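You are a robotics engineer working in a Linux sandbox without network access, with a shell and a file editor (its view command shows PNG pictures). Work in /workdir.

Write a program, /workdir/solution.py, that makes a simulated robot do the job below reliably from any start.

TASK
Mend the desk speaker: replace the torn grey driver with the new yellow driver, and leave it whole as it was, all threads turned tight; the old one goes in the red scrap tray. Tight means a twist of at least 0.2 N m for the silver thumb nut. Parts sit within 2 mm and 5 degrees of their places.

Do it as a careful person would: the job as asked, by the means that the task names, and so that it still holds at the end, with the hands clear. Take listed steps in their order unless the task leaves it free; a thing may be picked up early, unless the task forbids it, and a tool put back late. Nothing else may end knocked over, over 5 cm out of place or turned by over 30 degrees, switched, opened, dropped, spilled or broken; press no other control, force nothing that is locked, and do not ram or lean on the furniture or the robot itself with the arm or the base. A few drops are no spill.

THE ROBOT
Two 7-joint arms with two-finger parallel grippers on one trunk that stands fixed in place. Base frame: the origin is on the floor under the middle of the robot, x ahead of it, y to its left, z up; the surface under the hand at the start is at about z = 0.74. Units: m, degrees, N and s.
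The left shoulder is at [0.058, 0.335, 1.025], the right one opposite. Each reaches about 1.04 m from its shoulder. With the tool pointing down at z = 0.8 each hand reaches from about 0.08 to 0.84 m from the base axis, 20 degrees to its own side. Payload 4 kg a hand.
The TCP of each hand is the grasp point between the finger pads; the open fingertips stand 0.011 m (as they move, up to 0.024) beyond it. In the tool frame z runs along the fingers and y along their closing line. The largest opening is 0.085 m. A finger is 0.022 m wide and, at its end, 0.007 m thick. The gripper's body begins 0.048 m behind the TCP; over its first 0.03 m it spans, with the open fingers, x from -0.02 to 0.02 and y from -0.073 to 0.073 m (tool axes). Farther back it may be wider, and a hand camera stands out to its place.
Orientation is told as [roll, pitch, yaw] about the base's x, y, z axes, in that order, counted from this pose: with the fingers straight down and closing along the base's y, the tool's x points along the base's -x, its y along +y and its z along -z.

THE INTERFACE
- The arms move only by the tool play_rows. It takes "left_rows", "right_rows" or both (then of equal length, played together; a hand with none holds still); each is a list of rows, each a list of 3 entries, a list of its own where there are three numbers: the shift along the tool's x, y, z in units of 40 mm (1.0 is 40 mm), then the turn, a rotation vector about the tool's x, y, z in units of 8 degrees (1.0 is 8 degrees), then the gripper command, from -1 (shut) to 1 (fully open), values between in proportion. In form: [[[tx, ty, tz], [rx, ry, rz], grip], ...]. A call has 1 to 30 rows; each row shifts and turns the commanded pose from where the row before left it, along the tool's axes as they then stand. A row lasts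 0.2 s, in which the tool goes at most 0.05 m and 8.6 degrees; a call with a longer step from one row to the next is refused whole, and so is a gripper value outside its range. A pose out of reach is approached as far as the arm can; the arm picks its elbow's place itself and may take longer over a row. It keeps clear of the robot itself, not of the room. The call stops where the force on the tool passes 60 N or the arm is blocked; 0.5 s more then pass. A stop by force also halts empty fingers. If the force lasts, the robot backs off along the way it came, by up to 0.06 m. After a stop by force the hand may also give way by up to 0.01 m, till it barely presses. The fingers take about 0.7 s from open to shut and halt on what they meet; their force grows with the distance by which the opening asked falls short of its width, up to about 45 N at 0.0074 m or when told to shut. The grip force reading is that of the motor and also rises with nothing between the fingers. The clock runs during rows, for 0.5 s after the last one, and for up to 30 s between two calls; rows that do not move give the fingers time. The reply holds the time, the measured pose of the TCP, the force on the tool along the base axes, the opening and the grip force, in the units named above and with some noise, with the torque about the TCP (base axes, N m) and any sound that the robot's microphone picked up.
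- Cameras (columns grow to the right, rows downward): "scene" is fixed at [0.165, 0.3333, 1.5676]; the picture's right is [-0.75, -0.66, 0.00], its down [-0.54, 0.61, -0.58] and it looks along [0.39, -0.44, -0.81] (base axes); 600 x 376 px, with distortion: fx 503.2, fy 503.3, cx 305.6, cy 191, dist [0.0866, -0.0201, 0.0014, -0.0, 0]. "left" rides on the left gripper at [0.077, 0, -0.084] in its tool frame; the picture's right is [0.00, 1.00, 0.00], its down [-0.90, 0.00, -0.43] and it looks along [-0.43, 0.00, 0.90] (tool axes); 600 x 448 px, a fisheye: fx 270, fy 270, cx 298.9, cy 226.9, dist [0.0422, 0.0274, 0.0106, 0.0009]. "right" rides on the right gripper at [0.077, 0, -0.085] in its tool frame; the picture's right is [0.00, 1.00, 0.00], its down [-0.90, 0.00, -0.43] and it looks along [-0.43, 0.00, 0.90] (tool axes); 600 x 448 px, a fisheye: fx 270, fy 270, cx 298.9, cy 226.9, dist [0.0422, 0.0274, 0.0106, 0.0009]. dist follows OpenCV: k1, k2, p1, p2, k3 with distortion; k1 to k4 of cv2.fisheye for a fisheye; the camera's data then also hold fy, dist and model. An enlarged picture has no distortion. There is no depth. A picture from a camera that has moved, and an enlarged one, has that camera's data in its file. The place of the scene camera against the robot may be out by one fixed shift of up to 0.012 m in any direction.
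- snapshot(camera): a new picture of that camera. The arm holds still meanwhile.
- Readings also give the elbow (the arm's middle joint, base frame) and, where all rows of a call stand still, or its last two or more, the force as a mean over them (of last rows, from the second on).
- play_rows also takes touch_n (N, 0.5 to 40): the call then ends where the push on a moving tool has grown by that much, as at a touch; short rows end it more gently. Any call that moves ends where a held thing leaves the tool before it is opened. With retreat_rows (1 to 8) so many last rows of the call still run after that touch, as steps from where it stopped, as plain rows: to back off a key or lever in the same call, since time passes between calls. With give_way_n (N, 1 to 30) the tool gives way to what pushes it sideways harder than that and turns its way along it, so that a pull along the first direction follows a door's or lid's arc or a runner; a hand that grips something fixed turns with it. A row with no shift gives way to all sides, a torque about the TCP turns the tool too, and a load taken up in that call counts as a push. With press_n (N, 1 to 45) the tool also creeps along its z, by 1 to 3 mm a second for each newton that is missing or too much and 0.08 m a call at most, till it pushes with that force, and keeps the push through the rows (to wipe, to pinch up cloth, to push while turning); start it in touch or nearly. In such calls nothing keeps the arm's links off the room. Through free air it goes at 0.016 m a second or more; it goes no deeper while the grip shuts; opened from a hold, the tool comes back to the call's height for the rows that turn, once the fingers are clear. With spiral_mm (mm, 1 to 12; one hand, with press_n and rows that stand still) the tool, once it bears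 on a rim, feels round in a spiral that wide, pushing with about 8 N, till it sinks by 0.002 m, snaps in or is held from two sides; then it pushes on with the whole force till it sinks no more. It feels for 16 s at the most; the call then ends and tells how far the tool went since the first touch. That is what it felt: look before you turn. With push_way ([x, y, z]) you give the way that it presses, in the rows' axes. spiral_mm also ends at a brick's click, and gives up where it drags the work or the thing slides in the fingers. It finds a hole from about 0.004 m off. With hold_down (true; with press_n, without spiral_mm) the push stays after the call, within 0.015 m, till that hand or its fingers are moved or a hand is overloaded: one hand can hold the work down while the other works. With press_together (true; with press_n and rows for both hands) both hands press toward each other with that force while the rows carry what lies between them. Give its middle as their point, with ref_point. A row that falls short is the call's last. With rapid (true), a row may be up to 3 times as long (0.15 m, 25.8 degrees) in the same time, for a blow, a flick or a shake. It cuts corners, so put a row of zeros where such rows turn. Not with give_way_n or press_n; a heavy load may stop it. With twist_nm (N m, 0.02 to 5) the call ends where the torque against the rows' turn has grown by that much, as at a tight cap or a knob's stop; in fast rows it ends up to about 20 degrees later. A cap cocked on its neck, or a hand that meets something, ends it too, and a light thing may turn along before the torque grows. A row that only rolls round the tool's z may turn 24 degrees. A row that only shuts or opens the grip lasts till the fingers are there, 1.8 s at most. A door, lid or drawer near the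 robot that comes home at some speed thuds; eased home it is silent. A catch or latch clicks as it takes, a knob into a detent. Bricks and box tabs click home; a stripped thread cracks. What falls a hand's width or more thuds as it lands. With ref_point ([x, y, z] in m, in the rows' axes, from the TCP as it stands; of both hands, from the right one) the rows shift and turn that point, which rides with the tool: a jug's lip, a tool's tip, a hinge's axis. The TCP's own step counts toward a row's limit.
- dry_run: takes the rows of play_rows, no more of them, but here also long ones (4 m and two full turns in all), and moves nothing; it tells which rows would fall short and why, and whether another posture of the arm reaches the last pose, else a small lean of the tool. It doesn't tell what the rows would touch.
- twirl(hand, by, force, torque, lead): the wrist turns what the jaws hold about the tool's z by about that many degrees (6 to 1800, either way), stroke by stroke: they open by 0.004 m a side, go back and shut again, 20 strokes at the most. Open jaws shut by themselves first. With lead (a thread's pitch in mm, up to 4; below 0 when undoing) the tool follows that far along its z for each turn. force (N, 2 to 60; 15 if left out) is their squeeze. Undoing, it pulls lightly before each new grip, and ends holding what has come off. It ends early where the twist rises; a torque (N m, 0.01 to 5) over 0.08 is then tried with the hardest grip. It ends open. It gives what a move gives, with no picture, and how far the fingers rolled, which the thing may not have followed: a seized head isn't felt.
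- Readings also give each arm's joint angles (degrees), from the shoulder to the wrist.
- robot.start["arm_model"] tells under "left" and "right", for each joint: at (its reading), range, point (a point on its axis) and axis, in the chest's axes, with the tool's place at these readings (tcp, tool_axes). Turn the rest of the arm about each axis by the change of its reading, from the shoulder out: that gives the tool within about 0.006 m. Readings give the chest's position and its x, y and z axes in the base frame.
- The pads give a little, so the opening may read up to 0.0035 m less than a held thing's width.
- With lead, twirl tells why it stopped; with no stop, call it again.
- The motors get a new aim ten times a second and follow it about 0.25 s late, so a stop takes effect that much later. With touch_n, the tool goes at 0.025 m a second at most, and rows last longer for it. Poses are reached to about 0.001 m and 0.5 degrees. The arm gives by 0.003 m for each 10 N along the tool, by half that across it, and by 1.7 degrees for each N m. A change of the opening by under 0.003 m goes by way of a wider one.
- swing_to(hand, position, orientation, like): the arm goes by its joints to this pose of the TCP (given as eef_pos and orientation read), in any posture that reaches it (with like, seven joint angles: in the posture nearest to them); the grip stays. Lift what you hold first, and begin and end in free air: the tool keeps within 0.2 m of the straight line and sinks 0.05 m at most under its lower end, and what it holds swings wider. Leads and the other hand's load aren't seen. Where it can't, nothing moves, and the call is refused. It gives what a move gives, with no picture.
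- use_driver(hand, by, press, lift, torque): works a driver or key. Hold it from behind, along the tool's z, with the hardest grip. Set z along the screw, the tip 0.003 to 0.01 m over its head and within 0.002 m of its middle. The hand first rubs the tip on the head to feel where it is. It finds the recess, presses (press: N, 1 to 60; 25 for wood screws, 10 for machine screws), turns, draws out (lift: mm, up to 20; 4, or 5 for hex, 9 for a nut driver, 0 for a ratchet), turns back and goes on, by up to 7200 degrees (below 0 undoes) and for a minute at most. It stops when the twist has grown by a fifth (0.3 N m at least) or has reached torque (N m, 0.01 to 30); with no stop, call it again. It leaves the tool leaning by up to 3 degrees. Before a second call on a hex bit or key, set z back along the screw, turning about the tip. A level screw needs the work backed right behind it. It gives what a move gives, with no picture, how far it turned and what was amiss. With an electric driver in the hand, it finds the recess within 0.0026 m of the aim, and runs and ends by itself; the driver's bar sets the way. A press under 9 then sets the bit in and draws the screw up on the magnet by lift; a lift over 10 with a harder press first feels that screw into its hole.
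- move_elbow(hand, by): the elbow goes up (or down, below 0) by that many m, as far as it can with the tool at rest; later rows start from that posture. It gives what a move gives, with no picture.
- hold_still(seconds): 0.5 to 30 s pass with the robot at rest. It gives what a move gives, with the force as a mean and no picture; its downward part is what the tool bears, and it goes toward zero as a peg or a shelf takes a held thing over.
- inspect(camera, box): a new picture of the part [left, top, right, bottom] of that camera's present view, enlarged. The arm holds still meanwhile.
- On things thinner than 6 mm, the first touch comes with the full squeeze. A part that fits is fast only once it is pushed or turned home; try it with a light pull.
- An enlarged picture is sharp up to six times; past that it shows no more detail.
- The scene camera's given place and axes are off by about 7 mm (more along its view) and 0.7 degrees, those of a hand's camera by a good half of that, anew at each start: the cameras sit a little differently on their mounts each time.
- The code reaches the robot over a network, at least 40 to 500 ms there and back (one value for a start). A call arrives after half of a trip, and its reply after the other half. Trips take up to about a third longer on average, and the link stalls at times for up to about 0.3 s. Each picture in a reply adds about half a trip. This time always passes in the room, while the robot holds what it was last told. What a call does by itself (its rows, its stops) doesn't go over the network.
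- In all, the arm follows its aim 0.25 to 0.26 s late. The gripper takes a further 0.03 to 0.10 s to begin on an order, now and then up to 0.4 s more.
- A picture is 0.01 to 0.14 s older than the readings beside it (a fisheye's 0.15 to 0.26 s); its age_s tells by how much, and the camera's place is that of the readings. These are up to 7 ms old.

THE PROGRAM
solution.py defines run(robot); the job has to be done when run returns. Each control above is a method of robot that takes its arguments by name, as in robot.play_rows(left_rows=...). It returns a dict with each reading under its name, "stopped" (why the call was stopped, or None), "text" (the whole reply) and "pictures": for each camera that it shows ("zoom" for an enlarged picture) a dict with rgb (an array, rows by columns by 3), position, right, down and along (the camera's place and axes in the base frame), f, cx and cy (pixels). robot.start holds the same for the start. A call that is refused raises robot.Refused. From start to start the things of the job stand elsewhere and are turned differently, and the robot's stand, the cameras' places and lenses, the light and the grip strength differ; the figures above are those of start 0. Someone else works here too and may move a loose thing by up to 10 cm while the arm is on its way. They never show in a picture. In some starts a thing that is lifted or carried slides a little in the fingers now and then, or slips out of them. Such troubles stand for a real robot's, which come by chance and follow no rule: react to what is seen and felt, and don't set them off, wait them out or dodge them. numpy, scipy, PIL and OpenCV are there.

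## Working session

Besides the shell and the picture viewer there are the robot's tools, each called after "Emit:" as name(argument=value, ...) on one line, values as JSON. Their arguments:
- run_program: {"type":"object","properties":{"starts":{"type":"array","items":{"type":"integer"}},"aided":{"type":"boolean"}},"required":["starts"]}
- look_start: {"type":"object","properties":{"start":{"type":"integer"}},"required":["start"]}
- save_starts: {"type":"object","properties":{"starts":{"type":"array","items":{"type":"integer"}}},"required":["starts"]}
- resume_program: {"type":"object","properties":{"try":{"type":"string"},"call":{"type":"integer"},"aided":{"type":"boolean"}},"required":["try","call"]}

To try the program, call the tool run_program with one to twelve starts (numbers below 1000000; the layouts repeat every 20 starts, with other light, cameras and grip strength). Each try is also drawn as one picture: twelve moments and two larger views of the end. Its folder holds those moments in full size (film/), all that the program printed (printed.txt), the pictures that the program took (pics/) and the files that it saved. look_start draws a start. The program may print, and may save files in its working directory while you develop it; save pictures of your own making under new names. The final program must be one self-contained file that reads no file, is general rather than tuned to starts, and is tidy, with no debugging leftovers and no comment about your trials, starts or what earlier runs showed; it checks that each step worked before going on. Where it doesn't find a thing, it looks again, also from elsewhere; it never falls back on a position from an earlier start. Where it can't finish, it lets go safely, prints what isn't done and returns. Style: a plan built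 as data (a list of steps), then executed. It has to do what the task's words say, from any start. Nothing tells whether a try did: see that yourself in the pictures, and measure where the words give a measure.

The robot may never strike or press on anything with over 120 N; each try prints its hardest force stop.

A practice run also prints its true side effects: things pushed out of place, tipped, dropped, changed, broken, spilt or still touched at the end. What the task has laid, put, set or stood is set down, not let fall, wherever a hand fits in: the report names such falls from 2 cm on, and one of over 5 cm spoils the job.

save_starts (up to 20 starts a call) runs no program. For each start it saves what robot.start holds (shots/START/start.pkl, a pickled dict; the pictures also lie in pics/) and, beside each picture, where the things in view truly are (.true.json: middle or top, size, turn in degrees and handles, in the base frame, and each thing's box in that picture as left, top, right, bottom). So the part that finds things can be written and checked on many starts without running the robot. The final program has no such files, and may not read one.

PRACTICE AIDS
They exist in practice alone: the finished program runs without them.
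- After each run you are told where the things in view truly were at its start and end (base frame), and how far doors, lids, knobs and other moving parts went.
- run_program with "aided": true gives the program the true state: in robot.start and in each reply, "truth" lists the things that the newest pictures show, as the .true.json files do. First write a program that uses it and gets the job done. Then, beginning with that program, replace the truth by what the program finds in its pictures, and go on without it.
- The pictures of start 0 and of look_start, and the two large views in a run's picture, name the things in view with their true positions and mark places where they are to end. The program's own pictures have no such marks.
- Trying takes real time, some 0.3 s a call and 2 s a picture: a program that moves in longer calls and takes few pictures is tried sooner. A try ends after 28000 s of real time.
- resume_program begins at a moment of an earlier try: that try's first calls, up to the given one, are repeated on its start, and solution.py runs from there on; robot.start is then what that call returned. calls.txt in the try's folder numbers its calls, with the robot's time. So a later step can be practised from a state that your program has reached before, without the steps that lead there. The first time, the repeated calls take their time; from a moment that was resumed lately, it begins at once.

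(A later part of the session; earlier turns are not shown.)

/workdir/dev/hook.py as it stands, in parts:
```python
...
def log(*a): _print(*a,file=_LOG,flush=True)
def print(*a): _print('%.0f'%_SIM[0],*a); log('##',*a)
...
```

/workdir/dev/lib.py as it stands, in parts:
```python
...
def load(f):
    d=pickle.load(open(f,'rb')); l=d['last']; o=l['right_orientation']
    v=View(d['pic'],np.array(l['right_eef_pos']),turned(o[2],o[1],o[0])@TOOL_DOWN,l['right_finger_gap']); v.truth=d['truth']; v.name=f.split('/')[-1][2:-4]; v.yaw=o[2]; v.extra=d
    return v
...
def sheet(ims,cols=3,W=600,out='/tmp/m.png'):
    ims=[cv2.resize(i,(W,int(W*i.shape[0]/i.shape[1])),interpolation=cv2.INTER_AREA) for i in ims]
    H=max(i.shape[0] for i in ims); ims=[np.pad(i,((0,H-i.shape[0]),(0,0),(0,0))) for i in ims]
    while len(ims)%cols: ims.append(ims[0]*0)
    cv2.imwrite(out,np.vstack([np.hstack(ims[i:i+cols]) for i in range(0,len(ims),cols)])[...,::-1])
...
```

```bash
cd /workdir/runs/031_start13 && awk '/== install new driver/{f=1} f' log.txt | grep -v 'view \|search\|strays' | grep -v 'RECOG.*0\.[0-3][0-9]  [0-9.]*s$' | cut -c1-210 | head -90
```

```text
== install new driver sim 379 real 828
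153 travel      384.8 [ 0.4631 -0.354   0.8227] y-298 e [-2.5  0.1 -1. ] [ 0.1 -0.3 -0. ] F [0.2, -0.2, -0.4] T 0.01 g 0.069 0.1 j7 -70.8 el -0.1859  
      fit 154_above_lying new driver [ 0.4651 -0.3488  0.74    0.      0.      0.    ] moved [0.9 1.1 0. ] share 1.00 err [0.1 0.2] z 0.74 yaw -97.0 tilt 0
155 lower_over  386.4 [ 0.4633 -0.3494  0.8008] y-298 e [-1.8 -0.6 -0.9] [-0.  -0.2 -0. ] F [0.5, 0.4, -0.2] T -0.01 g 0.069 0.0 j7 -69.2 el -0.1866  
156 lower_over  387.7 [ 0.4644 -0.3478  0.7912] y-298 e [-0.7  1.   0.7] [-0.1 -0.3 -0. ] F [-0.4, 0.4, 0.3] T 0.0 g 0.069 0.1 j7 -68.3 el -0.1848  
157 lift        389.6 [ 0.4643 -0.3477  0.7916] y-298 e [-0.6  0.8  0.9] [-0.3  0.1 -0.1] F [0.1, 0.5, -0.6] T -0.02 g 0.0561 42.9 j7 -69.1 el -0.1848  
158 travel      393.3 [ 0.4464 -0.1246  0.9117] y-300 e [-1.   0.6 -0.8] [-0.2  0.2 -0.3] F [0.3, -0.3, 0.3] T -0.01 g 0.0002 31.4 j7 -112.1 el -0.0911 STOP  the held thing left the tool; the commanded pose is 
## install new driver: stopped in row 13 (right hand): the held thing left the tool; the commanded pose is now the measured one
159 free_hand   394.5 [ 0.4465 -0.1246  0.9117] y-300 e [0.1 0.  0. ] [0. 0. 0.] F [-0.6, -0.6, -0.2] T -0.03 g 0.0125 0.1 j7 -112.1 el -0.0911  
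160 travel      398.4 [ 0.4706 -0.1458  1.0388] y-160 e [ 0.6  0.3 -1.2] [-0.   0.3 -0. ] F [0.6, 0.5, -0.9] T 0.04 g 0.0125 0.2 j7 -17.8 el -0.3372  
      fit 161_vantages cabinet [  0.4359  -0.1448   0.74     0.       0.     240.3661] moved [-1.7  1.   0. ] share 0.95 err [-0.1  1.2] z 0.74 yaw -120.0 tilt 0
162 travel      400.5 [ 0.469  -0.1244  1.0383] y-158 e [-1.   0.2 -1.7] [-0.   0.3  0. ] F [0.0, -0.9, 0.3] T 0.02 g 0.0851 0.1 j7 -19.2 el -0.3331  
      fit 163_vantages scrap tray [ 0.5105  0.1003  0.74    0.      0.     83.191 ] moved [0.3 0.1 0. ] share 0.37
      RECOG 164_examine new driver 0.62 [  0.4584  -0.1261   0.8375   0.     -68.6    246.    ] TRUE [0.45, -0.122, 0.819] -139.0 42 2.3s
      RECOG 165_examine new driver 0.44 [  0.5835   0.0342   0.7675   0.     -68.6    354.    ] 0.6s
      RECOG 166_examine new driver 0.42 [  0.3534  -0.3614   0.7765   0.     -68.6     90.    ] 1.0s
      RECOG 168_examine new driver 0.50 [  0.6864  -0.3423   0.7675   0.     -68.6    180.    ] 1.4s
      RECOG 170_examine new driver 0.56 [   0.3842   -0.2407    0.77      0.     -180.        0.    ] 3.8s
      RECOG 171_examine new driver 0.64 [  0.4501  -0.1193   0.8375   0.     -68.6    186.    ] TRUE [0.45, -0.122, 0.819] -139.0 42 2.3s
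      RECOG 172_examine new driver 0.59 [ 0.3418 -0.064   0.744   0.      0.      0.    ] 1.0s
      RECOG 173_examine new driver 0.55 [  0.3626  -0.2945   0.7765   0.     -68.6    102.    ] 1.1s
174 travel      423.1 [ 0.5007 -0.2766  1.0409] y-322 e [ 0.7 -2.   0.9] [ 0.1 -0.2  0.3] F [-0.9, 0.9, -0.3] T -0.03 g 0.0851 0.1 j7 -123.8 el -0.1866  
      RECOG 176_examine new driver 0.68 [   0.4501   -0.1223    0.84      0.     -180.        0.    ] TRUE [0.45, -0.122, 0.819] -139.0 42 0.4s
      RECOG 177_examine new driver 0.67 [   0.4494   -0.1231    0.84      0.     -180.        0.    ] TRUE [0.45, -0.122, 0.819] -139.0 42 0.4s
      RECOG 179_examine new driver 0.72 [   0.4494   -0.1231    0.84      0.     -180.        0.    ] TRUE [0.45, -0.122, 0.819] -139.0 42 2.0s
      RECOG 180_examine new driver 0.47 [  0.5653  -0.0185   0.7675   0.     -68.6     24.    ] 0.9s
      RECOG 183_examine new driver 0.67 [  0.4442  -0.1402   0.8375   0.     -68.6     90.    ] 2.7s
      RECOG 184_examine new driver 0.71 [   0.4486   -0.1223    0.84      0.     -180.        0.    ] TRUE [0.45, -0.122, 0.819] -139.0 42 1.8s
      RECOG 185_examine new driver 0.54 [   0.3223   -0.067     0.774     0.     -180.        0.    ] 0.7s
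      RECOG 186_examine new driver 0.60 [   0.3431   -0.3035    0.779     0.     -180.        0.    ] 1.4s
187 travel      441.9 [0.4686 0.0277 1.0411] y-219 e [-1.4  2.3  1.1] [ 0.1  0.1 -0.1] F [-0.1, -0.1, -0.4] T -0.02 g 0.0851 0.0 j7 -80.3 el -0.1874  
      fit 188_vantages scrap tray [ 0.5115  0.1027  0.74    0.      0.     -0.3013] moved [ 1.  -0.5  0. ] share 0.69 err [ 1.5 -2.3] z 0.74 yaw -90.0 tilt 0
      RECOG 189_examine new driver 0.58 [  0.4374  -0.1381   0.8375   0.     -68.6     42.    ] TRUE [0.45, -0.122, 0.819] -139.0 42 0.7s
      RECOG 190_examine new driver 0.56 [  0.4367  -0.1372   0.8375   0.     -68.6     42.    ] 0.7s
      RECOG 191_examine new driver 0.55 [  0.4351  -0.1343   0.8375   0.     -68.6     36.    ] TRUE [0.45, -0.122, 0.819] -139.0 42 0.5s
      RECOG 192_examine new driver 0.63 [  0.4494  -0.1111   0.8375   0.     -68.6    204.    ] TRUE [0.45, -0.122, 0.819] -139.0 42 2.9s
      RECOG 195_examine new driver 0.55 [  0.4037  -0.2422   0.7675   0.     -68.6    180.    ] 2.4s
      RECOG 196_examine new driver 0.67 [  0.4501  -0.1118   0.8375   0.     -68.6    210.    ] TRUE [0.45, -0.122, 0.819] -139.0 42 2.9s
      RECOG 197_examine new driver 0.59 [ 0.3403 -0.0565  0.744   0.      0.      0.    ] 1.2s
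      RECOG 198_examine new driver 0.53 [   0.3446   -0.2945    0.779     0.     -180.        0.    ] 1.0s
199 travel      461.2 [ 0.38   -0.1257  1.0409] y-297 e [ 0.  -1.1  0.9] [-0.1  0.  -0.2] F [-0.2, 0.4, 0.0] T -0.01 g 0.0851 0.0 j7 -133.1 el -0.2146  
      fit 200_vantages scrap tray [0.509  0.0972 0.74   0.     0.     1.9706] moved [0.5 0.5 0. ] share 0.45
      RECOG 201_examine new driver 0.78 [ 0.4374 -0.1336  0.81    0.      0.      0.    ] TRUE [0.45, -0.122, 0.819] -139.0 42 0.8s
      RECOG 202_examine new driver 0.80 [ 0.4397 -0.1327  0.81    0.      0.      0.    ] 0.8s
      RECOG 203_examine new driver 0.79 [ 0.4396 -0.1328  0.81    0.      0.      0.    ] TRUE [0.45, -0.122, 0.819] -139.0 42 1.5s
      RECOG 204_examine new driver 0.81 [ 0.4404 -0.1336  0.81    0.      0.      0.    ] TRUE [0.45, -0.122, 0.819] -139.0 42 2.3s
      RECOG 205_examine new driver 0.45 [  0.64    -0.355    0.7675   0.     -68.6     72.    ] 0.8s
      RECOG 206_examine new driver 0.44 [  0.3493   0.1417   0.7675   0.     -68.6     90.    ] 1.1s
      RECOG 207_examine new driver 0.52 [  0.7516  -0.3466   0.7675   0.     -68.6     36.    ] 0.8s
      RECOG 208_examine new driver 0.78 [   0.5225    0.1302    0.774     0.     -180.        0.    ] 0.6s
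      RECOG 209_examine new driver 0.78 [ 0.4382 -0.1357  0.81    0.      0.      0.    ] 2.2s
      RECOG 210_examine new driver 0.79 [ 0.4396 -0.1343  0.81    0.      0.      0.    ] TRUE [0.45, -0.122, 0.819] -139.0 42 2.5s
      RECOG 211_examine new driver 0.59 [ 0.3223 -0.0745  0.744   0.      0.      0.    ] 1.1s
      RECOG 212_examine new driver 0.49 [  0.3461  -0.311    0.7765   0.     -68.6     96.    ] 1.4s
213 travel      482.1 [ 0.4008 -0.2449  1.0386] y-235 e [ 0.8 -0.3 -1.4] [-0.2 -0.3 -0. ] F [0.0, 0.6, 1.0] T 0.0 g 0.0851 0.1 j7 -60.4 el -0.2771  
      RECOG 215_examine new driver 0.68 [   0.4494   -0.1216    0.84      0.     -180.        0.    ] TRUE [0.45, -0.122, 0.819] -139.0 42 0.7s
      RECOG 216_examine new driver 0.63 [   0.5165    0.1437    0.774     0.     -180.        0.    ] 0.4s
      RECOG 217_examine new driver 0.72 [   0.4494   -0.1216    0.84      0.     -180.        0.    ] TRUE [0.45, -0.122, 0.819] -139.0 42 0.5s
218 travel      488.7 [ 0.4428 -0.1311  0.8976] y-300 e [-1.9 -1.3  1.6] [ 0.1 -0.1 -0. ] F [-0.5, -0.3, -0.1] T 0.01 g 0.0474 0.1 j7 -105.5 el -0.0642  
219 take_falle  491.5 [ 0.4463 -0.1299  0.8588] y-300 e [ 1.6 -0.1  2.4] [ 0.3 -0.2 -0. ] F [0.0, -0.9, 3.6] T 0.0 g 0.0475 1.8 j7 -53.2 el -0.1504  
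220 lift        493.2 [ 0.4459 -0.1295  0.8569] y-300 e [ 0.7  0.3 -0.2] [-0.1 -0.  -0.3] F [0.4, -0.2, -0.1] T -0.01 g 0.0 31.1 j7 -53.4 el -0.1505  
## install new driver: the fingers haven't closed on the new driver
221 free_hand   494.4 [ 0.4459 -0.1295  0.8569] y-300 e [0. 0. 0.] [-0. -0.  0.] F [-0.1, 0.1, 0.4] T 0.03 g 0.0127 0.0 j7 -53.4 el -0.1498  
222 travel      499.4 [ 0.4734 -0.1418  1.0391] y-160 e [ 3.4  3.  -0.9] [-0.1  0.1  0.3] F [0.6, 0.0, 0.3] T 0.01 g 0.0127 0.0 j7 -16.8 el -0.3311  
      fit 223_vantages cabinet [  0.4274  -0.1351   0.74     0.       0.     245.9031] moved [-1.   0.7  0. ] share 0.96 err [0.4 0.9] z 0.74 yaw -114.0 tilt 0
224 travel      501.6 [ 0.4711 -0.123   1.0396] y-158 e [ 1.1  1.6 -0.4] [-0.   0.1  0.2] F [0.2, -0.4, -0.1] T 0.02 g 0.0845 0.1 j7 -17.2 el -0.3248  
      fit 225_vantages scrap tray [0.5095 0.1005 0.74   0.     0.     3.8089] moved [0.5 0.4 0. ] share 0.49
      RECOG 226_examine new driver 0.79 [   0.4404   -0.1186    0.84      0.     -180.        0.    ] TRUE [0.436, -0.115, 0.8] -153.0 0 2.6s
      RECOG 227_examine new driver 0.45 [  0.5837   0.0357   0.7675   0.     -68.6    354.    ] 0.5s
      RECOG 228_examine new driver 0.42 [  0.3538  -0.3613   0.7765   0.     -68.6     90.    ] 1.0s
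      RECOG 230_examine new driver 0.40 [  0.4352  -0.5024   0.7675   0.     -68.6    354.    ] 2.2s
      RECOG 231_examine new driver 0.49 [  0.6281  -0.3408   0.7675   0.     -68.6     54.    ] 1.5s
      RECOG 233_examine new driver 0.53 [  0.3665  -0.1342   0.7675   0.     -68.6     12.    ] 2.5s
      RECOG 234_examine new driver 0.79 [   0.4373   -0.1194    0.84      0.     -180.        0.    ] TRUE [0.436, -0.115, 0.8] -153.0 0 2.6s
      RECOG 235_examine new driver 0.59 [  0.3703  -0.097    0.7675   0.     -68.6    336.    ] 1.0s
      RECOG 236_examine new driver 0.56 [  0.3626  -0.2945   0.7765   0.     -68.6    102.    ] 1.4s
237 travel      526.1 [ 0.4976 -0.2745  1.0401] y-322 e [-2.4  0.1  0.1] [-0.   0.2  0.1] F [0.0, 0.1, 1.0] T 0.04 g 0.0845 0.1 j7 -125.0 el -0.1874  
      RECOG 239_examine new driver 0.68 [   0.4419   -0.1171    0.84      0.     -180.        0.    ] TRUE [0.436, -0.115, 0.8] -153.0 0 0.6s
240 travel      530.2 [ 0.4366 -0.1251  0.8953] y-295 e [-1.3  0.6 -0.7] [-0.  -0.1  0.1] F [-0.3, 0.1, -0.1] T 0.01 g 0.0468 0.1 j7 -114.6 el -0.1272  
241 take_falle  532.5 [ 0.4383 -0.1271  0.8564] y-295 e [ 0.4 -1.4  0. ] [-0.1  0.   0.2] F [0.8, 0.0, -0.4] T 0.02 g 0.0468 0.0 j7 -53.2 el -0.235  
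242 lift        534.1 [ 0.4385 -0.127   0.8565] y-295 e [ 0.5 -0.9  0.1] [-0.1  0.   0.1] F [0.4, -0.1, -0.3] T -0.03 g 0.0 34.0 j7 -53.2 el -0.235  
## install new driver: the fingers haven't closed on the new driver
243 free_hand   535.3 [ 0.4385 -0.127   0.8565] y-295 e [0. 0. 0.] [ 0. -0.  0.] F [-0.1, 0.3, 0.6] T -0.03 g 0.0128 0.1 j7 -53.2 el -0.235  
244 travel      540.3 [ 0.4681 -0.1345  1.0411] y-159 e [-1.9  0.6  1.1] [ 0.4 -0.  -0.2] F [0.4, -0.8, -0.8] T 0.01 g 0.0128 0.1 j7 -25.9 el -0.3673  
      fit 245_vantages cabinet [  0.4273  -0.1353   0.74     0.       0.     245.9053] moved [-1.8 -0.8  0. ] share 0.97 err [0.3 0.7] z 0.74 yaw -114.0 tilt 0
246 travel      542.5 [ 0.4695 -0.1248  1.0408] y-158 e [-0.5 -0.2  0.8] [ 0.1 -0.3 -0.2] F [0.0, 0.1, -0.5] T 0.0 g 0.0854 0.0 j7 -26.1 el -0.3613  
      fit 247_vantages scrap tray [ 0.5105  0.1027  0.74    0.      0.     -0.1877] moved [0.9 2.1 0. ] share 0.71
      RECOG 248_examine new driver 0.79 [   0.4404   -0.1186    0.84      0.     -180.        0.    ] TRUE [0.436, -0.115, 0.8] -153.0 0 2.8s
      RECOG 249_examine new driver 0.44 [  0.5834   0.0359   0.7675   0.     -68.6    354.    ] 0.6s
      RECOG 250_examine new driver 0.42 [  0.3486  -0.3689   0.7675   0.     -68.6     90.    ] 1.0s
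```

View /workdir/runs/031_start13/film.png

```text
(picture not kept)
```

```bash
cd /workdir/runs && for d in 02[0-7]_* 031_*; do [ -f $d/log.txt ] && grep -n 'left the tool' $d/log.txt | grep -v '##' | cut -d: -f1 | while read n; do echo "$d: $(head -$n $d/log.txt | grep '^==' | tail -1 | cut -c1-30) | $(head -$n $d/log.txt | grep ' lift ' | tail -1 | cut -c16-50) -> $(sed -n ${n}p $d/log.txt | cut -c5-50)"; done; done; for s in 2 3 12 17; do echo == $s; grep 'RECOG.*TRUE' 031_start$s/log.txt | cut -c7-170 | head -12; done
```

```text
020_start1: == shuffle new driver sim 20 r |   26.6 [ 0.4466 -0.3354  0.7911] y- -> travel       28.8 [ 0.4462 -0.2722  0.9218] y-
020_start3: == shuffle new driver sim 38 r |   44.6 [ 0.3805 -0.0196  0.7907] y- -> travel       47.1 [ 0.4285 -0.0683  0.923 ] y-
021_start1: == scrap old driver sim 300 re |  332.8 [0.5095 0.1051 0.7943] y-146 -> travel      335.1 [0.5112 0.1008 0.9233] y-146
022_start13: == remove clamp plate sim 312  |  320.3 [ 0.4495 -0.1251  0.8369] y- -> travel      327.1 [ 0.3401 -0.0299  0.7982] y-
022_start3: == unscrew inner nut sim 19 re |  118.9 [ 0.4893 -0.1877  0.8773] y- -> travel      125.4 [ 0.3987 -0.3101  0.8479] y-
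025_start14: == install new driver sim 375  |  383.7 [ 0.4579 -0.4695  0.7916] y- -> travel      386.1 [ 0.3999 -0.3493  0.921 ] y-
025_start14: == install new driver sim 375  |  383.7 [ 0.4579 -0.4695  0.7916] y- -> travel      420.5 [ 0.4012 -0.3466  0.8425] y-
025_start14: == install new driver sim 375  |  383.7 [ 0.4579 -0.4695  0.7916] y- -> travel      429.9 [ 0.3965 -0.3496  0.839 ] y-
025_start2: == unscrew outer nut sim 154 r |  280.7 [0.4615 0.0487 0.8824] y-86  -> travel      285.8 [0.5604 0.0915 0.7783] y-150
031_start12: == install new driver sim 363  |  371.3 [ 0.4484 -0.4207  0.7906] y- -> insert      377.5 [ 0.4059 -0.168   0.8695] y-
031_start13: == install new driver sim 379  |  389.6 [ 0.4643 -0.3477  0.7916] y- -> travel      393.3 [ 0.4464 -0.1246  0.9117] y-
031_start17: == remove clamp plate sim 325  |  336.6 [ 0.5062 -0.1782  0.8735] y- -> travel      340.2 [ 0.3986 -0.08    0.7991] y-
031_start3: == remove inner washer sim 261 |  271.9 [ 0.4899 -0.1898  0.8795] y- -> travel      275.2 [ 0.4595 -0.3804  0.8105] y-
== 2
RECOG 172_examine clamp plate 0.92 [ 0.3596  0.1502  0.74    0.      0.     90.    ] TRUE [0.36, 0.15, 0.742] -90.0 0 0.7s
RECOG 173_examine clamp plate 0.90 [ 0.3594  0.1505  0.74    0.      0.     90.    ] TRUE [0.36, 0.15, 0.742] -90.0 0 0.8s
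RECOG 174_examine clamp plate 0.91 [ 0.3599  0.1507  0.74    0.      0.     90.    ] TRUE [0.36, 0.15, 0.742] -90.0 0 0.6s
RECOG 183_examine clamp plate 0.83 [ 0.3596  0.1502  0.74    0.      0.     90.    ] TRUE [0.36, 0.15, 0.742] -90.0 0 0.3s
== 3
RECOG 112_examine washer 0.89 [ 0.4565 -0.3939  0.74    0.      0.      0.    ] TRUE [0.456, -0.393, 0.744] -60.0 0 0.3s
RECOG 113_examine washer 0.84 [ 0.456  -0.3934  0.74    0.      0.      0.    ] TRUE [0.456, -0.393, 0.744] -60.0 0 0.3s
RECOG 115_examine washer 0.44 [  0.4833  -0.1105   0.841    0.     -90.      12.    ] TRUE [0.486, -0.096, 0.836] -87.0 0 0.3s
RECOG 118_examine washer 0.76 [ 0.4565 -0.3939  0.74    0.      0.      0.    ] TRUE [0.456, -0.393, 0.744] -60.0 0 0.1s
== 12
RECOG 169_examine new driver 0.91 [ 0.4065 -0.1686  0.782   0.      0.      0.    ] TRUE [0.407, -0.168, 0.8] -16.0 0 2.5s
RECOG 175_examine new driver 0.89 [ 0.4065 -0.1686  0.782   0.      0.      0.    ] TRUE [0.407, -0.168, 0.8] -16.0 0 2.3s
RECOG 180_examine new driver 0.77 [   0.4125   -0.1716    0.84      0.     -180.        0.    ] TRUE [0.407, -0.168, 0.8] -16.0 0 0.5s
RECOG 181_examine new driver 0.79 [ 0.4065 -0.1686  0.782   0.      0.      0.    ] TRUE [0.407, -0.168, 0.8] -16.0 0 0.4s
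RECOG 183_examine new driver 0.80 [   0.4119   -0.1725    0.84      0.     -180.        0.    ] TRUE [0.407, -0.168, 0.8] -16.0 0 2.1s
RECOG 186_examine new driver 0.80 [   0.4122   -0.172     0.84      0.     -180.        0.    ] TRUE [0.407, -0.168, 0.8] -16.0 0 2.2s
RECOG 191_examine new driver 0.81 [ 0.4185 -0.1596  0.81    0.      0.      0.    ] TRUE [0.407, -0.168, 0.8] -16.0 0 0.7s
RECOG 192_examine new driver 0.80 [ 0.4065 -0.1686  0.782   0.      0.      0.    ] TRUE [0.407, -0.168, 0.8] -16.0 0 0.6s
RECOG 193_examine new driver 0.80 [ 0.4065 -0.1686  0.782   0.      0.      0.    ] TRUE [0.407, -0.168, 0.8] -16.0 0 0.5s
RECOG 194_examine new driver 0.82 [ 0.4065 -0.1686  0.782   0.      0.      0.    ] TRUE [0.407, -0.168, 0.8] -16.0 0 2.3s
RECOG 198_examine new driver 0.81 [ 0.4065 -0.1686  0.782   0.      0.      0.    ] TRUE [0.407, -0.168, 0.8] -16.0 0 2.8s
RECOG 203_examine new driver 0.86 [ 0.4005 -0.1746  0.81    0.      0.      0.    ] TRUE [0.407, -0.168, 0.8] -16.0 0 0.5s
== 17
RECOG 136_examine clamp plate 0.80 [ 0.4091 -0.08    0.74    0.      0.     88.5   ] TRUE [0.41, -0.081, 0.742] -91.0 0 0.4s
RECOG 137_examine clamp plate 0.83 [ 0.409 -0.081  0.74   0.     0.    88.5  ] TRUE [0.41, -0.081, 0.742] -91.0 0 0.4s
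RECOG 147_examine clamp plate 0.83 [ 0.4091 -0.0815  0.74    0.      0.     90.    ] TRUE [0.41, -0.081, 0.742] -91.0 0 0.2s
```

```bash
cd /workdir/runs/031_start12 && awk '/== install new driver/{f=1} /== install clamp/{f=0} f' log.txt | grep -v 'view \|search\|strays\|RECOG' | cut -c1-190 | sed -n 6,40p
```

```text
158 lift        371.3 [ 0.4484 -0.4207  0.7906] y-203 e [-0.5  0.1  0.1] [ 0.2 -0.1  0. ] F [0.9, 0.4, -1.0] T -0.01 g 0.0558 43.3 j7 -22.8 el -0.4327  
159 travel      375.3 [ 0.4066 -0.168   0.9124] y-138 e [-0.2 -0.  -0.1] [-0.  -0.3 -0.1] F [0.7, -0.3, -0.9] T 0.0 g 0.0558 42.2 j7 -2.0 el -0.3482  
      fit 160_insert new driver [   0.4071   -0.1676    0.8618    0.        0.     -137.5038] moved [-0.2 -0.   0. ] share 0.83 err [-0.9 -0.6] z 0.861 yaw -23.0 tilt 0
      fit 160_insert cabinet [  0.3893  -0.1843   0.74     0.       0.     222.5306] moved [ 0.1 -0.1  0. ] share 1.00 err [ 0.3 -0.3] z 0.74 yaw -137.0 tilt 0
161 insert      377.5 [ 0.4059 -0.168   0.8695] y-138 e [-0.5  0.5  4. ] [-0.1  0.1 -0.1] F [1.1, -0.7, 1.4] T 0.01 g 0.0 15.8 j7 -5.4 el -0.34 STOP  the held thing left the tool; the comman
## install new driver: stopped in row 7 (right hand): the held thing left the tool; the commanded pose is now the measured one
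162 free_hand   378.5 [ 0.4058 -0.1677  0.8699] y-138 e [-0.1  0.3  0.4] [ 0.1 -0.1  0. ] F [-0.2, -0.2, 1.0] T 0.0 g 0.0127 0.0 j7 -5.4 el -0.34  
163 travel      380.7 [ 0.4683 -0.1846  1.0415] y-165 e [-1.7 -0.3  1.5] [ 0.1 -0.4 -0.2] F [-0.3, -1.3, 0.5] T 0.02 g 0.0127 0.1 j7 -15.1 el -0.3458  
165 travel      385.2 [ 0.4994 -0.3353  1.0405] y-330 e [-0.6 -1.   0.5] [ 0.2 -0.1  0.1] F [-0.3, 0.8, 0.1] T 0.03 g 0.0127 0.0 j7 -122.5 el -0.203  
      fit 166_vantages cabinet [  0.3888  -0.1848   0.74     0.       0.     222.4549] moved [0.4 0.5 0. ] share 0.81 err [-0.2 -0.8] z 0.74 yaw -137.0 tilt 0
167 travel      389.6 [ 0.4688 -0.1674  1.0403] y-163 e [-1.2  0.6  0.3] [ 0.2 -0.   0. ] F [-0.4, 0.5, -0.6] T 0.03 g 0.0853 0.0 j7 -17.0 el -0.3469  
      fit 168_vantages scrap tray [0.5137 0.0032 0.74   0.     0.     0.1752] moved [ 0.9 -0.2  0. ] share 0.49 err [ 3.7 -1.8] z 0.74 yaw -90.0 tilt 0
178 travel      407.6 [ 0.5006 -0.3177  1.0392] y-328 e [ 0.6  0.3 -0.8] [-0.1 -0.3  0.1] F [-0.9, 0.5, -0.1] T 0.0 g 0.0853 0.2 j7 -124.6 el -0.2001  
      fit 179_vantages scrap tray [ 0.5088 -0.0007  0.74    0.      0.      0.1986] moved [-1.9  5.1  0. ] share 0.68
189 travel      422.6 [ 0.4694 -0.0174  1.0405] y-222 e [-0.6  0.6  0.5] [-0.1  0.2  0. ] F [0.0, 0.5, 1.1] T 0.0 g 0.0853 0.0 j7 -80.4 el -0.2138  
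      fit 190_vantages scrap tray [ 0.5108  0.005   0.74    0.      0.     -0.0989] moved [-1.1 -0.3  0. ] share 0.79 err [0.8 0. ] z 0.74 yaw -90.0 tilt 0
201 travel      438.4 [ 0.3799 -0.1677  1.0392] y-303 e [-0.1  0.3 -0.8] [-0.1 -0.1  0.2] F [-0.1, -1.0, 0.4] T -0.02 g 0.0853 0.0 j7 -136.8 el -0.2495  
      fit 202_vantages scrap tray [ 0.5102  0.0002  0.74    0.      0.     -0.8168] moved [2.4 1.1 0. ] share 0.62 err [ 0.2 -4.8] z 0.74 yaw -90.0 tilt 0
212 travel      453.9 [ 0.3999 -0.2882  1.0397] y-242 e [-0.1 -0.2 -0.3] [-0.  -0.1 -0. ] F [0.4, 0.0, 0.9] T -0.03 g 0.0853 0.1 j7 -61.2 el -0.2869  
      fit 213_vantages scrap tray [ 0.5112 -0.007   0.74    0.      0.      0.8847] moved [1.1 4.8 0. ] share 0.48
223 travel      470.1 [ 0.4995 -0.0688  1.0404] y-154 e [-0.5 -0.8  0.4] [ 0.1  0.  -0.2] F [-0.3, -0.3, 0.2] T 0.01 g 0.0853 0.1 j7 -4.1 el -0.2305  
      fit 224_vantages scrap tray [ 0.5104  0.0062  0.74    0.      0.     -0.0094] moved [-0.9  1.2  0. ] share 0.92 err [0.4 1.2] z 0.74 yaw -90.0 tilt 0
228 travel      475.0 [ 0.4197 -0.1652  0.8961] y-140 e [ 0.6 -0.3  0.1] [ 0.   0.1 -0. ] F [-0.6, -0.1, 0.2] T 0.0 g 0.0472 0.0 j7 14.7 el -0.2704  
229 take_falle  477.2 [ 0.4195 -0.165   0.8567] y-140 e [ 0.4 -0.1  0.3] [-0.1 -0.2 -0.1] F [1.0, -0.2, -0.2] T 0.0 g 0.0472 0.0 j7 9.9 el -0.1842  
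230 lift        478.5 [ 0.4194 -0.1652  0.8569] y-140 e [ 0.1 -0.3  0.4] [-0.  -0.1 -0.1] F [-0.2, 0.1, -0.6] T 0.01 g 0.0 31.7 j7 9.9 el -0.1842  
## install new driver: the fingers haven't closed on the new driver
231 free_hand   479.5 [ 0.4194 -0.1652  0.857 ] y-140 e [0.  0.  0.1] [-0. -0.  0.] F [-0.6, 0.0, 0.6] T -0.03 g 0.0129 0.0 j7 9.9 el -0.1842  
232 travel      482.3 [ 0.4699 -0.1841  1.0391] y-165 e [-0.1  0.7 -0.9] [-0.1  0.2  0.1] F [0.4, 0.2, -0.3] T -0.01 g 0.0129 0.1 j7 -2.7 el -0.2843  
234 travel      486.9 [ 0.4997 -0.3341  1.0405] y-330 e [-0.3  0.7  0.5] [-0.  -0.1  0.4] F [-0.4, 0.7, -0.3] T 0.02 g 0.0129 0.1 j7 -118.4 el -0.1762  
      fit 235_vantages cabinet [  0.3892  -0.1849   0.74     0.       0.     222.4371] moved [ 0.5 -0.8  0. ] share 0.82 err [ 0.2 -0.9] z 0.74 yaw -137.0 tilt 0
236 travel      491.2 [ 0.4712 -0.1688  1.0398] y-163 e [ 1.2 -0.8 -0.2] [ 0.2  0.2 -0.1] F [0.0, 0.6, 0.0] T 0.03 g 0.0851 0.0 j7 -22.7 el -0.3722  
      fit 237_vantages scrap tray [ 0.5106  0.0026  0.74    0.      0.     -0.0262] moved [ 0.2 -0.6  0. ] share 0.71 err [ 0.6 -2.4] z 0.74 yaw -90.0 tilt 0
247 travel      509.6 [ 0.4996 -0.3181  1.0403] y-328 e [-0.4 -0.1  0.3] [-0.2 -0.  -0. ] F [-0.7, 0.2, 0.8] T 0.02 g 0.0851 0.0 j7 -126.6 el -0.21  
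      fit 248_vantages scrap tray [ 0.5085 -0.0004  0.74    0.      0.     -0.0076] moved [-2.  6.  0.] share 0.70
258 travel      525.6 [ 0.471  -0.0165  1.0395] y-222 e [ 1.   1.5 -0.5] [0.2 0.1 0. ] F [-0.3, -0.1, -0.2] T -0.01 g 0.0851 0.1 j7 -81.2 el -0.216  
```

```bash
cd /workdir/dev && cat rec3.py | head -40; ls ../runs/0{29,30,31}_*/r_*.pkl | wc -l; grep -h 'FOUND\|LAB' ../runs/030_*/log.txt | cut -c1-150
```

```text
from t_set import *
import lib
def job(a):
    r,par=a
    lib.BLUR,lib.PRE,lib.SOFT=par
    d=pickle.load(open(r,'rb')); v=load(r.replace('/r_','/z_')); pl=d['places'].astype(float); mid=pl.mean(0)
    ts=[t for t in v.truth if NAMES[d['kind']] in t['name'] and 'centre' in t and t['foot_top_z'][0]<0.825 and t['foot_top_z'][0]>.7 and abs(np.array(t['centre'][:2])-mid[:2]).max()<0.05]
    t0=time.time(); p,s=recognise(v,v.extra['mount'],KINDS[d['kind']],pl)
    per={}
    for m,sc,po in lib._FOUND[1:]:
        if sc>per.get(po[4],(0,-9))[1]: per[po[4]]=(m,sc)
    return r.split('/')[-2][9:]+'/'+r.split('r_')[-1][:3],d['kind'],ts[0] if ts else None,p,s,per,time.time()-t0
POS='0/067 0/274 12/092 17/076 17/263 5/033 0/375 0/395 0/433 0/654 0/656 12/330 12/334 12/342 12/363 12/397 12/547 17/418 17/450 17/470 17/490 17/522 17/644 5/503'.split()
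NEG='0/138 12/126 0/081 0/039 5/079 0/502 5/393 12/519 5/320 5/202 17/670 0/749 12/592 17/731 17/792'.split()
def path(n): a,b=n.split('/'); return glob.glob(f'/workdir/runs/028_start{a}/r_{b}_*.pkl')[0]
if __name__=='__main__':
    from multiprocessing import Pool
    with Pool() as P:
      for par in eval(sys.argv[1]):
        R=P.map(job,[(path(n),par) for n in POS+NEG],1); print(par,'%.1fs'%np.mean([r[-1] for r in R]))
        if len(sys.argv)>2:
            for n,k,t,p,s,per,_ in R: print(n,k[:5],t and t['tilt'],p is not None and (p[4],t and round(np.hypot(*(p[:2]-t['centre'][:2]))*1e3,1)),'%.2f'%s,{int(a):(int(b[0]),round(float(b[1]),2)) for a,b in per.items()})
        else:
            print(' pos',' '.join('%s%d:%.2f%s'%(k[0],t['tilt'],s,'' if abs(p[4]+t['tilt'])<5 else '!') for n,k,t,p,s,per,_ in R if t))
            print(' neg',' '.join('%s%d:%.2f'%(k[0],-p[4],s) for n,k,t,p,s,per,_ in R if not t and p is not None))
710
      FOUND [   0.4732   -0.2799    0.77      0.     -180.        0.    ] ([0.473, -0.279, 0.758], 180) calls 12
      FOUND [   0.4073    0.0207    0.77      0.     -180.        0.    ] ([0.404, 0.021, 0.769], 151) calls 14
      FOUND [   0.3881   -0.0594    0.77      0.     -180.        0.    ] ([0.389, -0.059, 0.758], 180) calls 13
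      FOUND [  0.426    0.0176   0.7675   0.     -68.6    138.    ] ([0.416, 0.028, 0.763], 69) calls 14
      FOUND [  0.3882  -0.0506   0.7675   0.     -68.6    144.    ] ([0.377, -0.042, 0.763], 69) calls 13
      FOUND [0.3961 0.0533 0.74   0.     0.     0.    ] ([0.396, 0.055, 0.758], 0) calls 15
## LAB new driver ok 246s ['-180/180 z30', '-180/151 z30', '-180/180 z30', '-68/69 z28', '-68/69 z28', '0/0 z0'] [0.511 0.11 ] ([0.51, 0.111, 0.758], 
      FOUND [  0.5153  -0.055    0.8585   0.     -68.6     78.    ] ([-0.156, -0.386, 0.018], 180) calls 25
## LAB new driver FAILED 151s ['-68/180 z119'] [ 0.394 -0.212] ([-0.156, -0.386, 0.018], 180)
      FOUND [   0.4422   -0.0713    0.77      0.     -180.        0.    ] ([0.442, -0.071, 0.758], 180) calls 11
      FOUND [  0.4104  -0.1496   0.7675   0.     -68.6    162.    ] ([0.399, -0.142, 0.763], 69) calls 12
      FOUND [ 0.4449 -0.0548  0.74    0.      0.      0.    ] ([0.445, -0.055, 0.758], 0) calls 15
## LAB new driver ok 137s ['-180/180 z30', '-68/69 z28', '0/0 z0'] [ 0.561 -0.04 ] ([0.561, -0.039, 0.758], 0)
      FOUND [   0.3046   -0.231     0.77      0.     -180.        0.    ] ([0.304, -0.229, 0.758], 180) calls 12
      FOUND [  0.4287  -0.139    0.7675   0.     -68.6    114.    ] ([0.424, -0.126, 0.763], 69) calls 13
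      FOUND [  0.3475  -0.1824   0.7675   0.     -68.6    132.    ] ([0.34, -0.172, 0.763], 69) calls 11
      FOUND [ 0.4497 -0.0595  0.74    0.      0.      0.    ] ([0.451, -0.059, 0.758], 0) calls 15
## LAB new driver ok 175s ['-180/180 z30', '-68/69 z28', '-68/69 z28', '0/0 z0'] [ 0.55 -0.04] ([0.549, -0.04, 0.758], 0)
      FOUND [0.4305 0.0055 0.74   0.     0.     0.    ] ([0.43, 0.006, 0.747], 0) calls 11
## LAB inner nut ok 62s ['0/0 z0'] [ 0.399 -0.31 ] ([0.399, -0.31, 0.747], 0)
      FOUND [   0.4275   -0.1655    0.7452    0.     -180.        0.    ] ([0.426, -0.166, 0.747], 180) calls 23
      FOUND [   0.4272   -0.166     0.7452    0.     -180.        0.    ] ([0.426, -0.166, 0.747], 180) calls 23
## LAB inner nut FAILED 108s ['-180/180 z5', '-180/180 z5'] [ 0.358 -0.077] ([0.426, -0.166, 0.747], 180)
## LAB new driver ok 16s [] [ 0.512 -0.337] ([0.438, -0.393, 0.758], 0)
      FOUND [ 0.4395 -0.395   0.74    0.      0.      0.    ] ([0.438, -0.393, 0.758], 0) calls 26
## LAB new driver ok 56s ['0/0 z0'] [ 0.521 -0.22 ] ([0.523, -0.218, 0.758], 0)
      FOUND [   0.5217   -0.1813    0.7452    0.     -180.        0.    ] ([0.514, -0.202, 0.783], 180) calls 48
      FOUND [   0.5202   -0.1813    0.7452    0.     -180.        0.    ] ([0.513, -0.202, 0.783], 180) calls 48
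## LAB inner nut FAILED 148s ['-180/180 z5', '-180/180 z5'] [ 0.493 -0.21 ] ([0.513, -0.202, 0.783], 180)ls: cannot access '../runs/029_*/r_*.pkl': No such file or directory
```

```bash
cd /workdir/dev && cat > t_drv.py <<'EOF'
from lib import *
import re
ims=[]
seen=set()
for d in sorted(glob.glob('/workdir/runs/03[01]_*')):
    for l in open(d+'/log.txt'):
        m=re.match(r'\s+RECOG (\S+) new driver (\S+) .*TRUE \[(.*)\] (\S+) (\d+)',l)
        if m and (d,m[3]) not in seen:
            seen.add((d,m[3])); v=load(d+'/z_'+m[1]+'.pkl'); im=v.data['rgb'].copy(); cv2.putText(im,d[-7:]+' '+m[1][:3]+' t'+m[5]+' '+m[2],(4,24),0,0.9,(0,255,0),2); ims.append(im)
print(len(ims)); sheet(ims[:20],5,300)
EOF
python3 t_drv.py
```

```text
17
```

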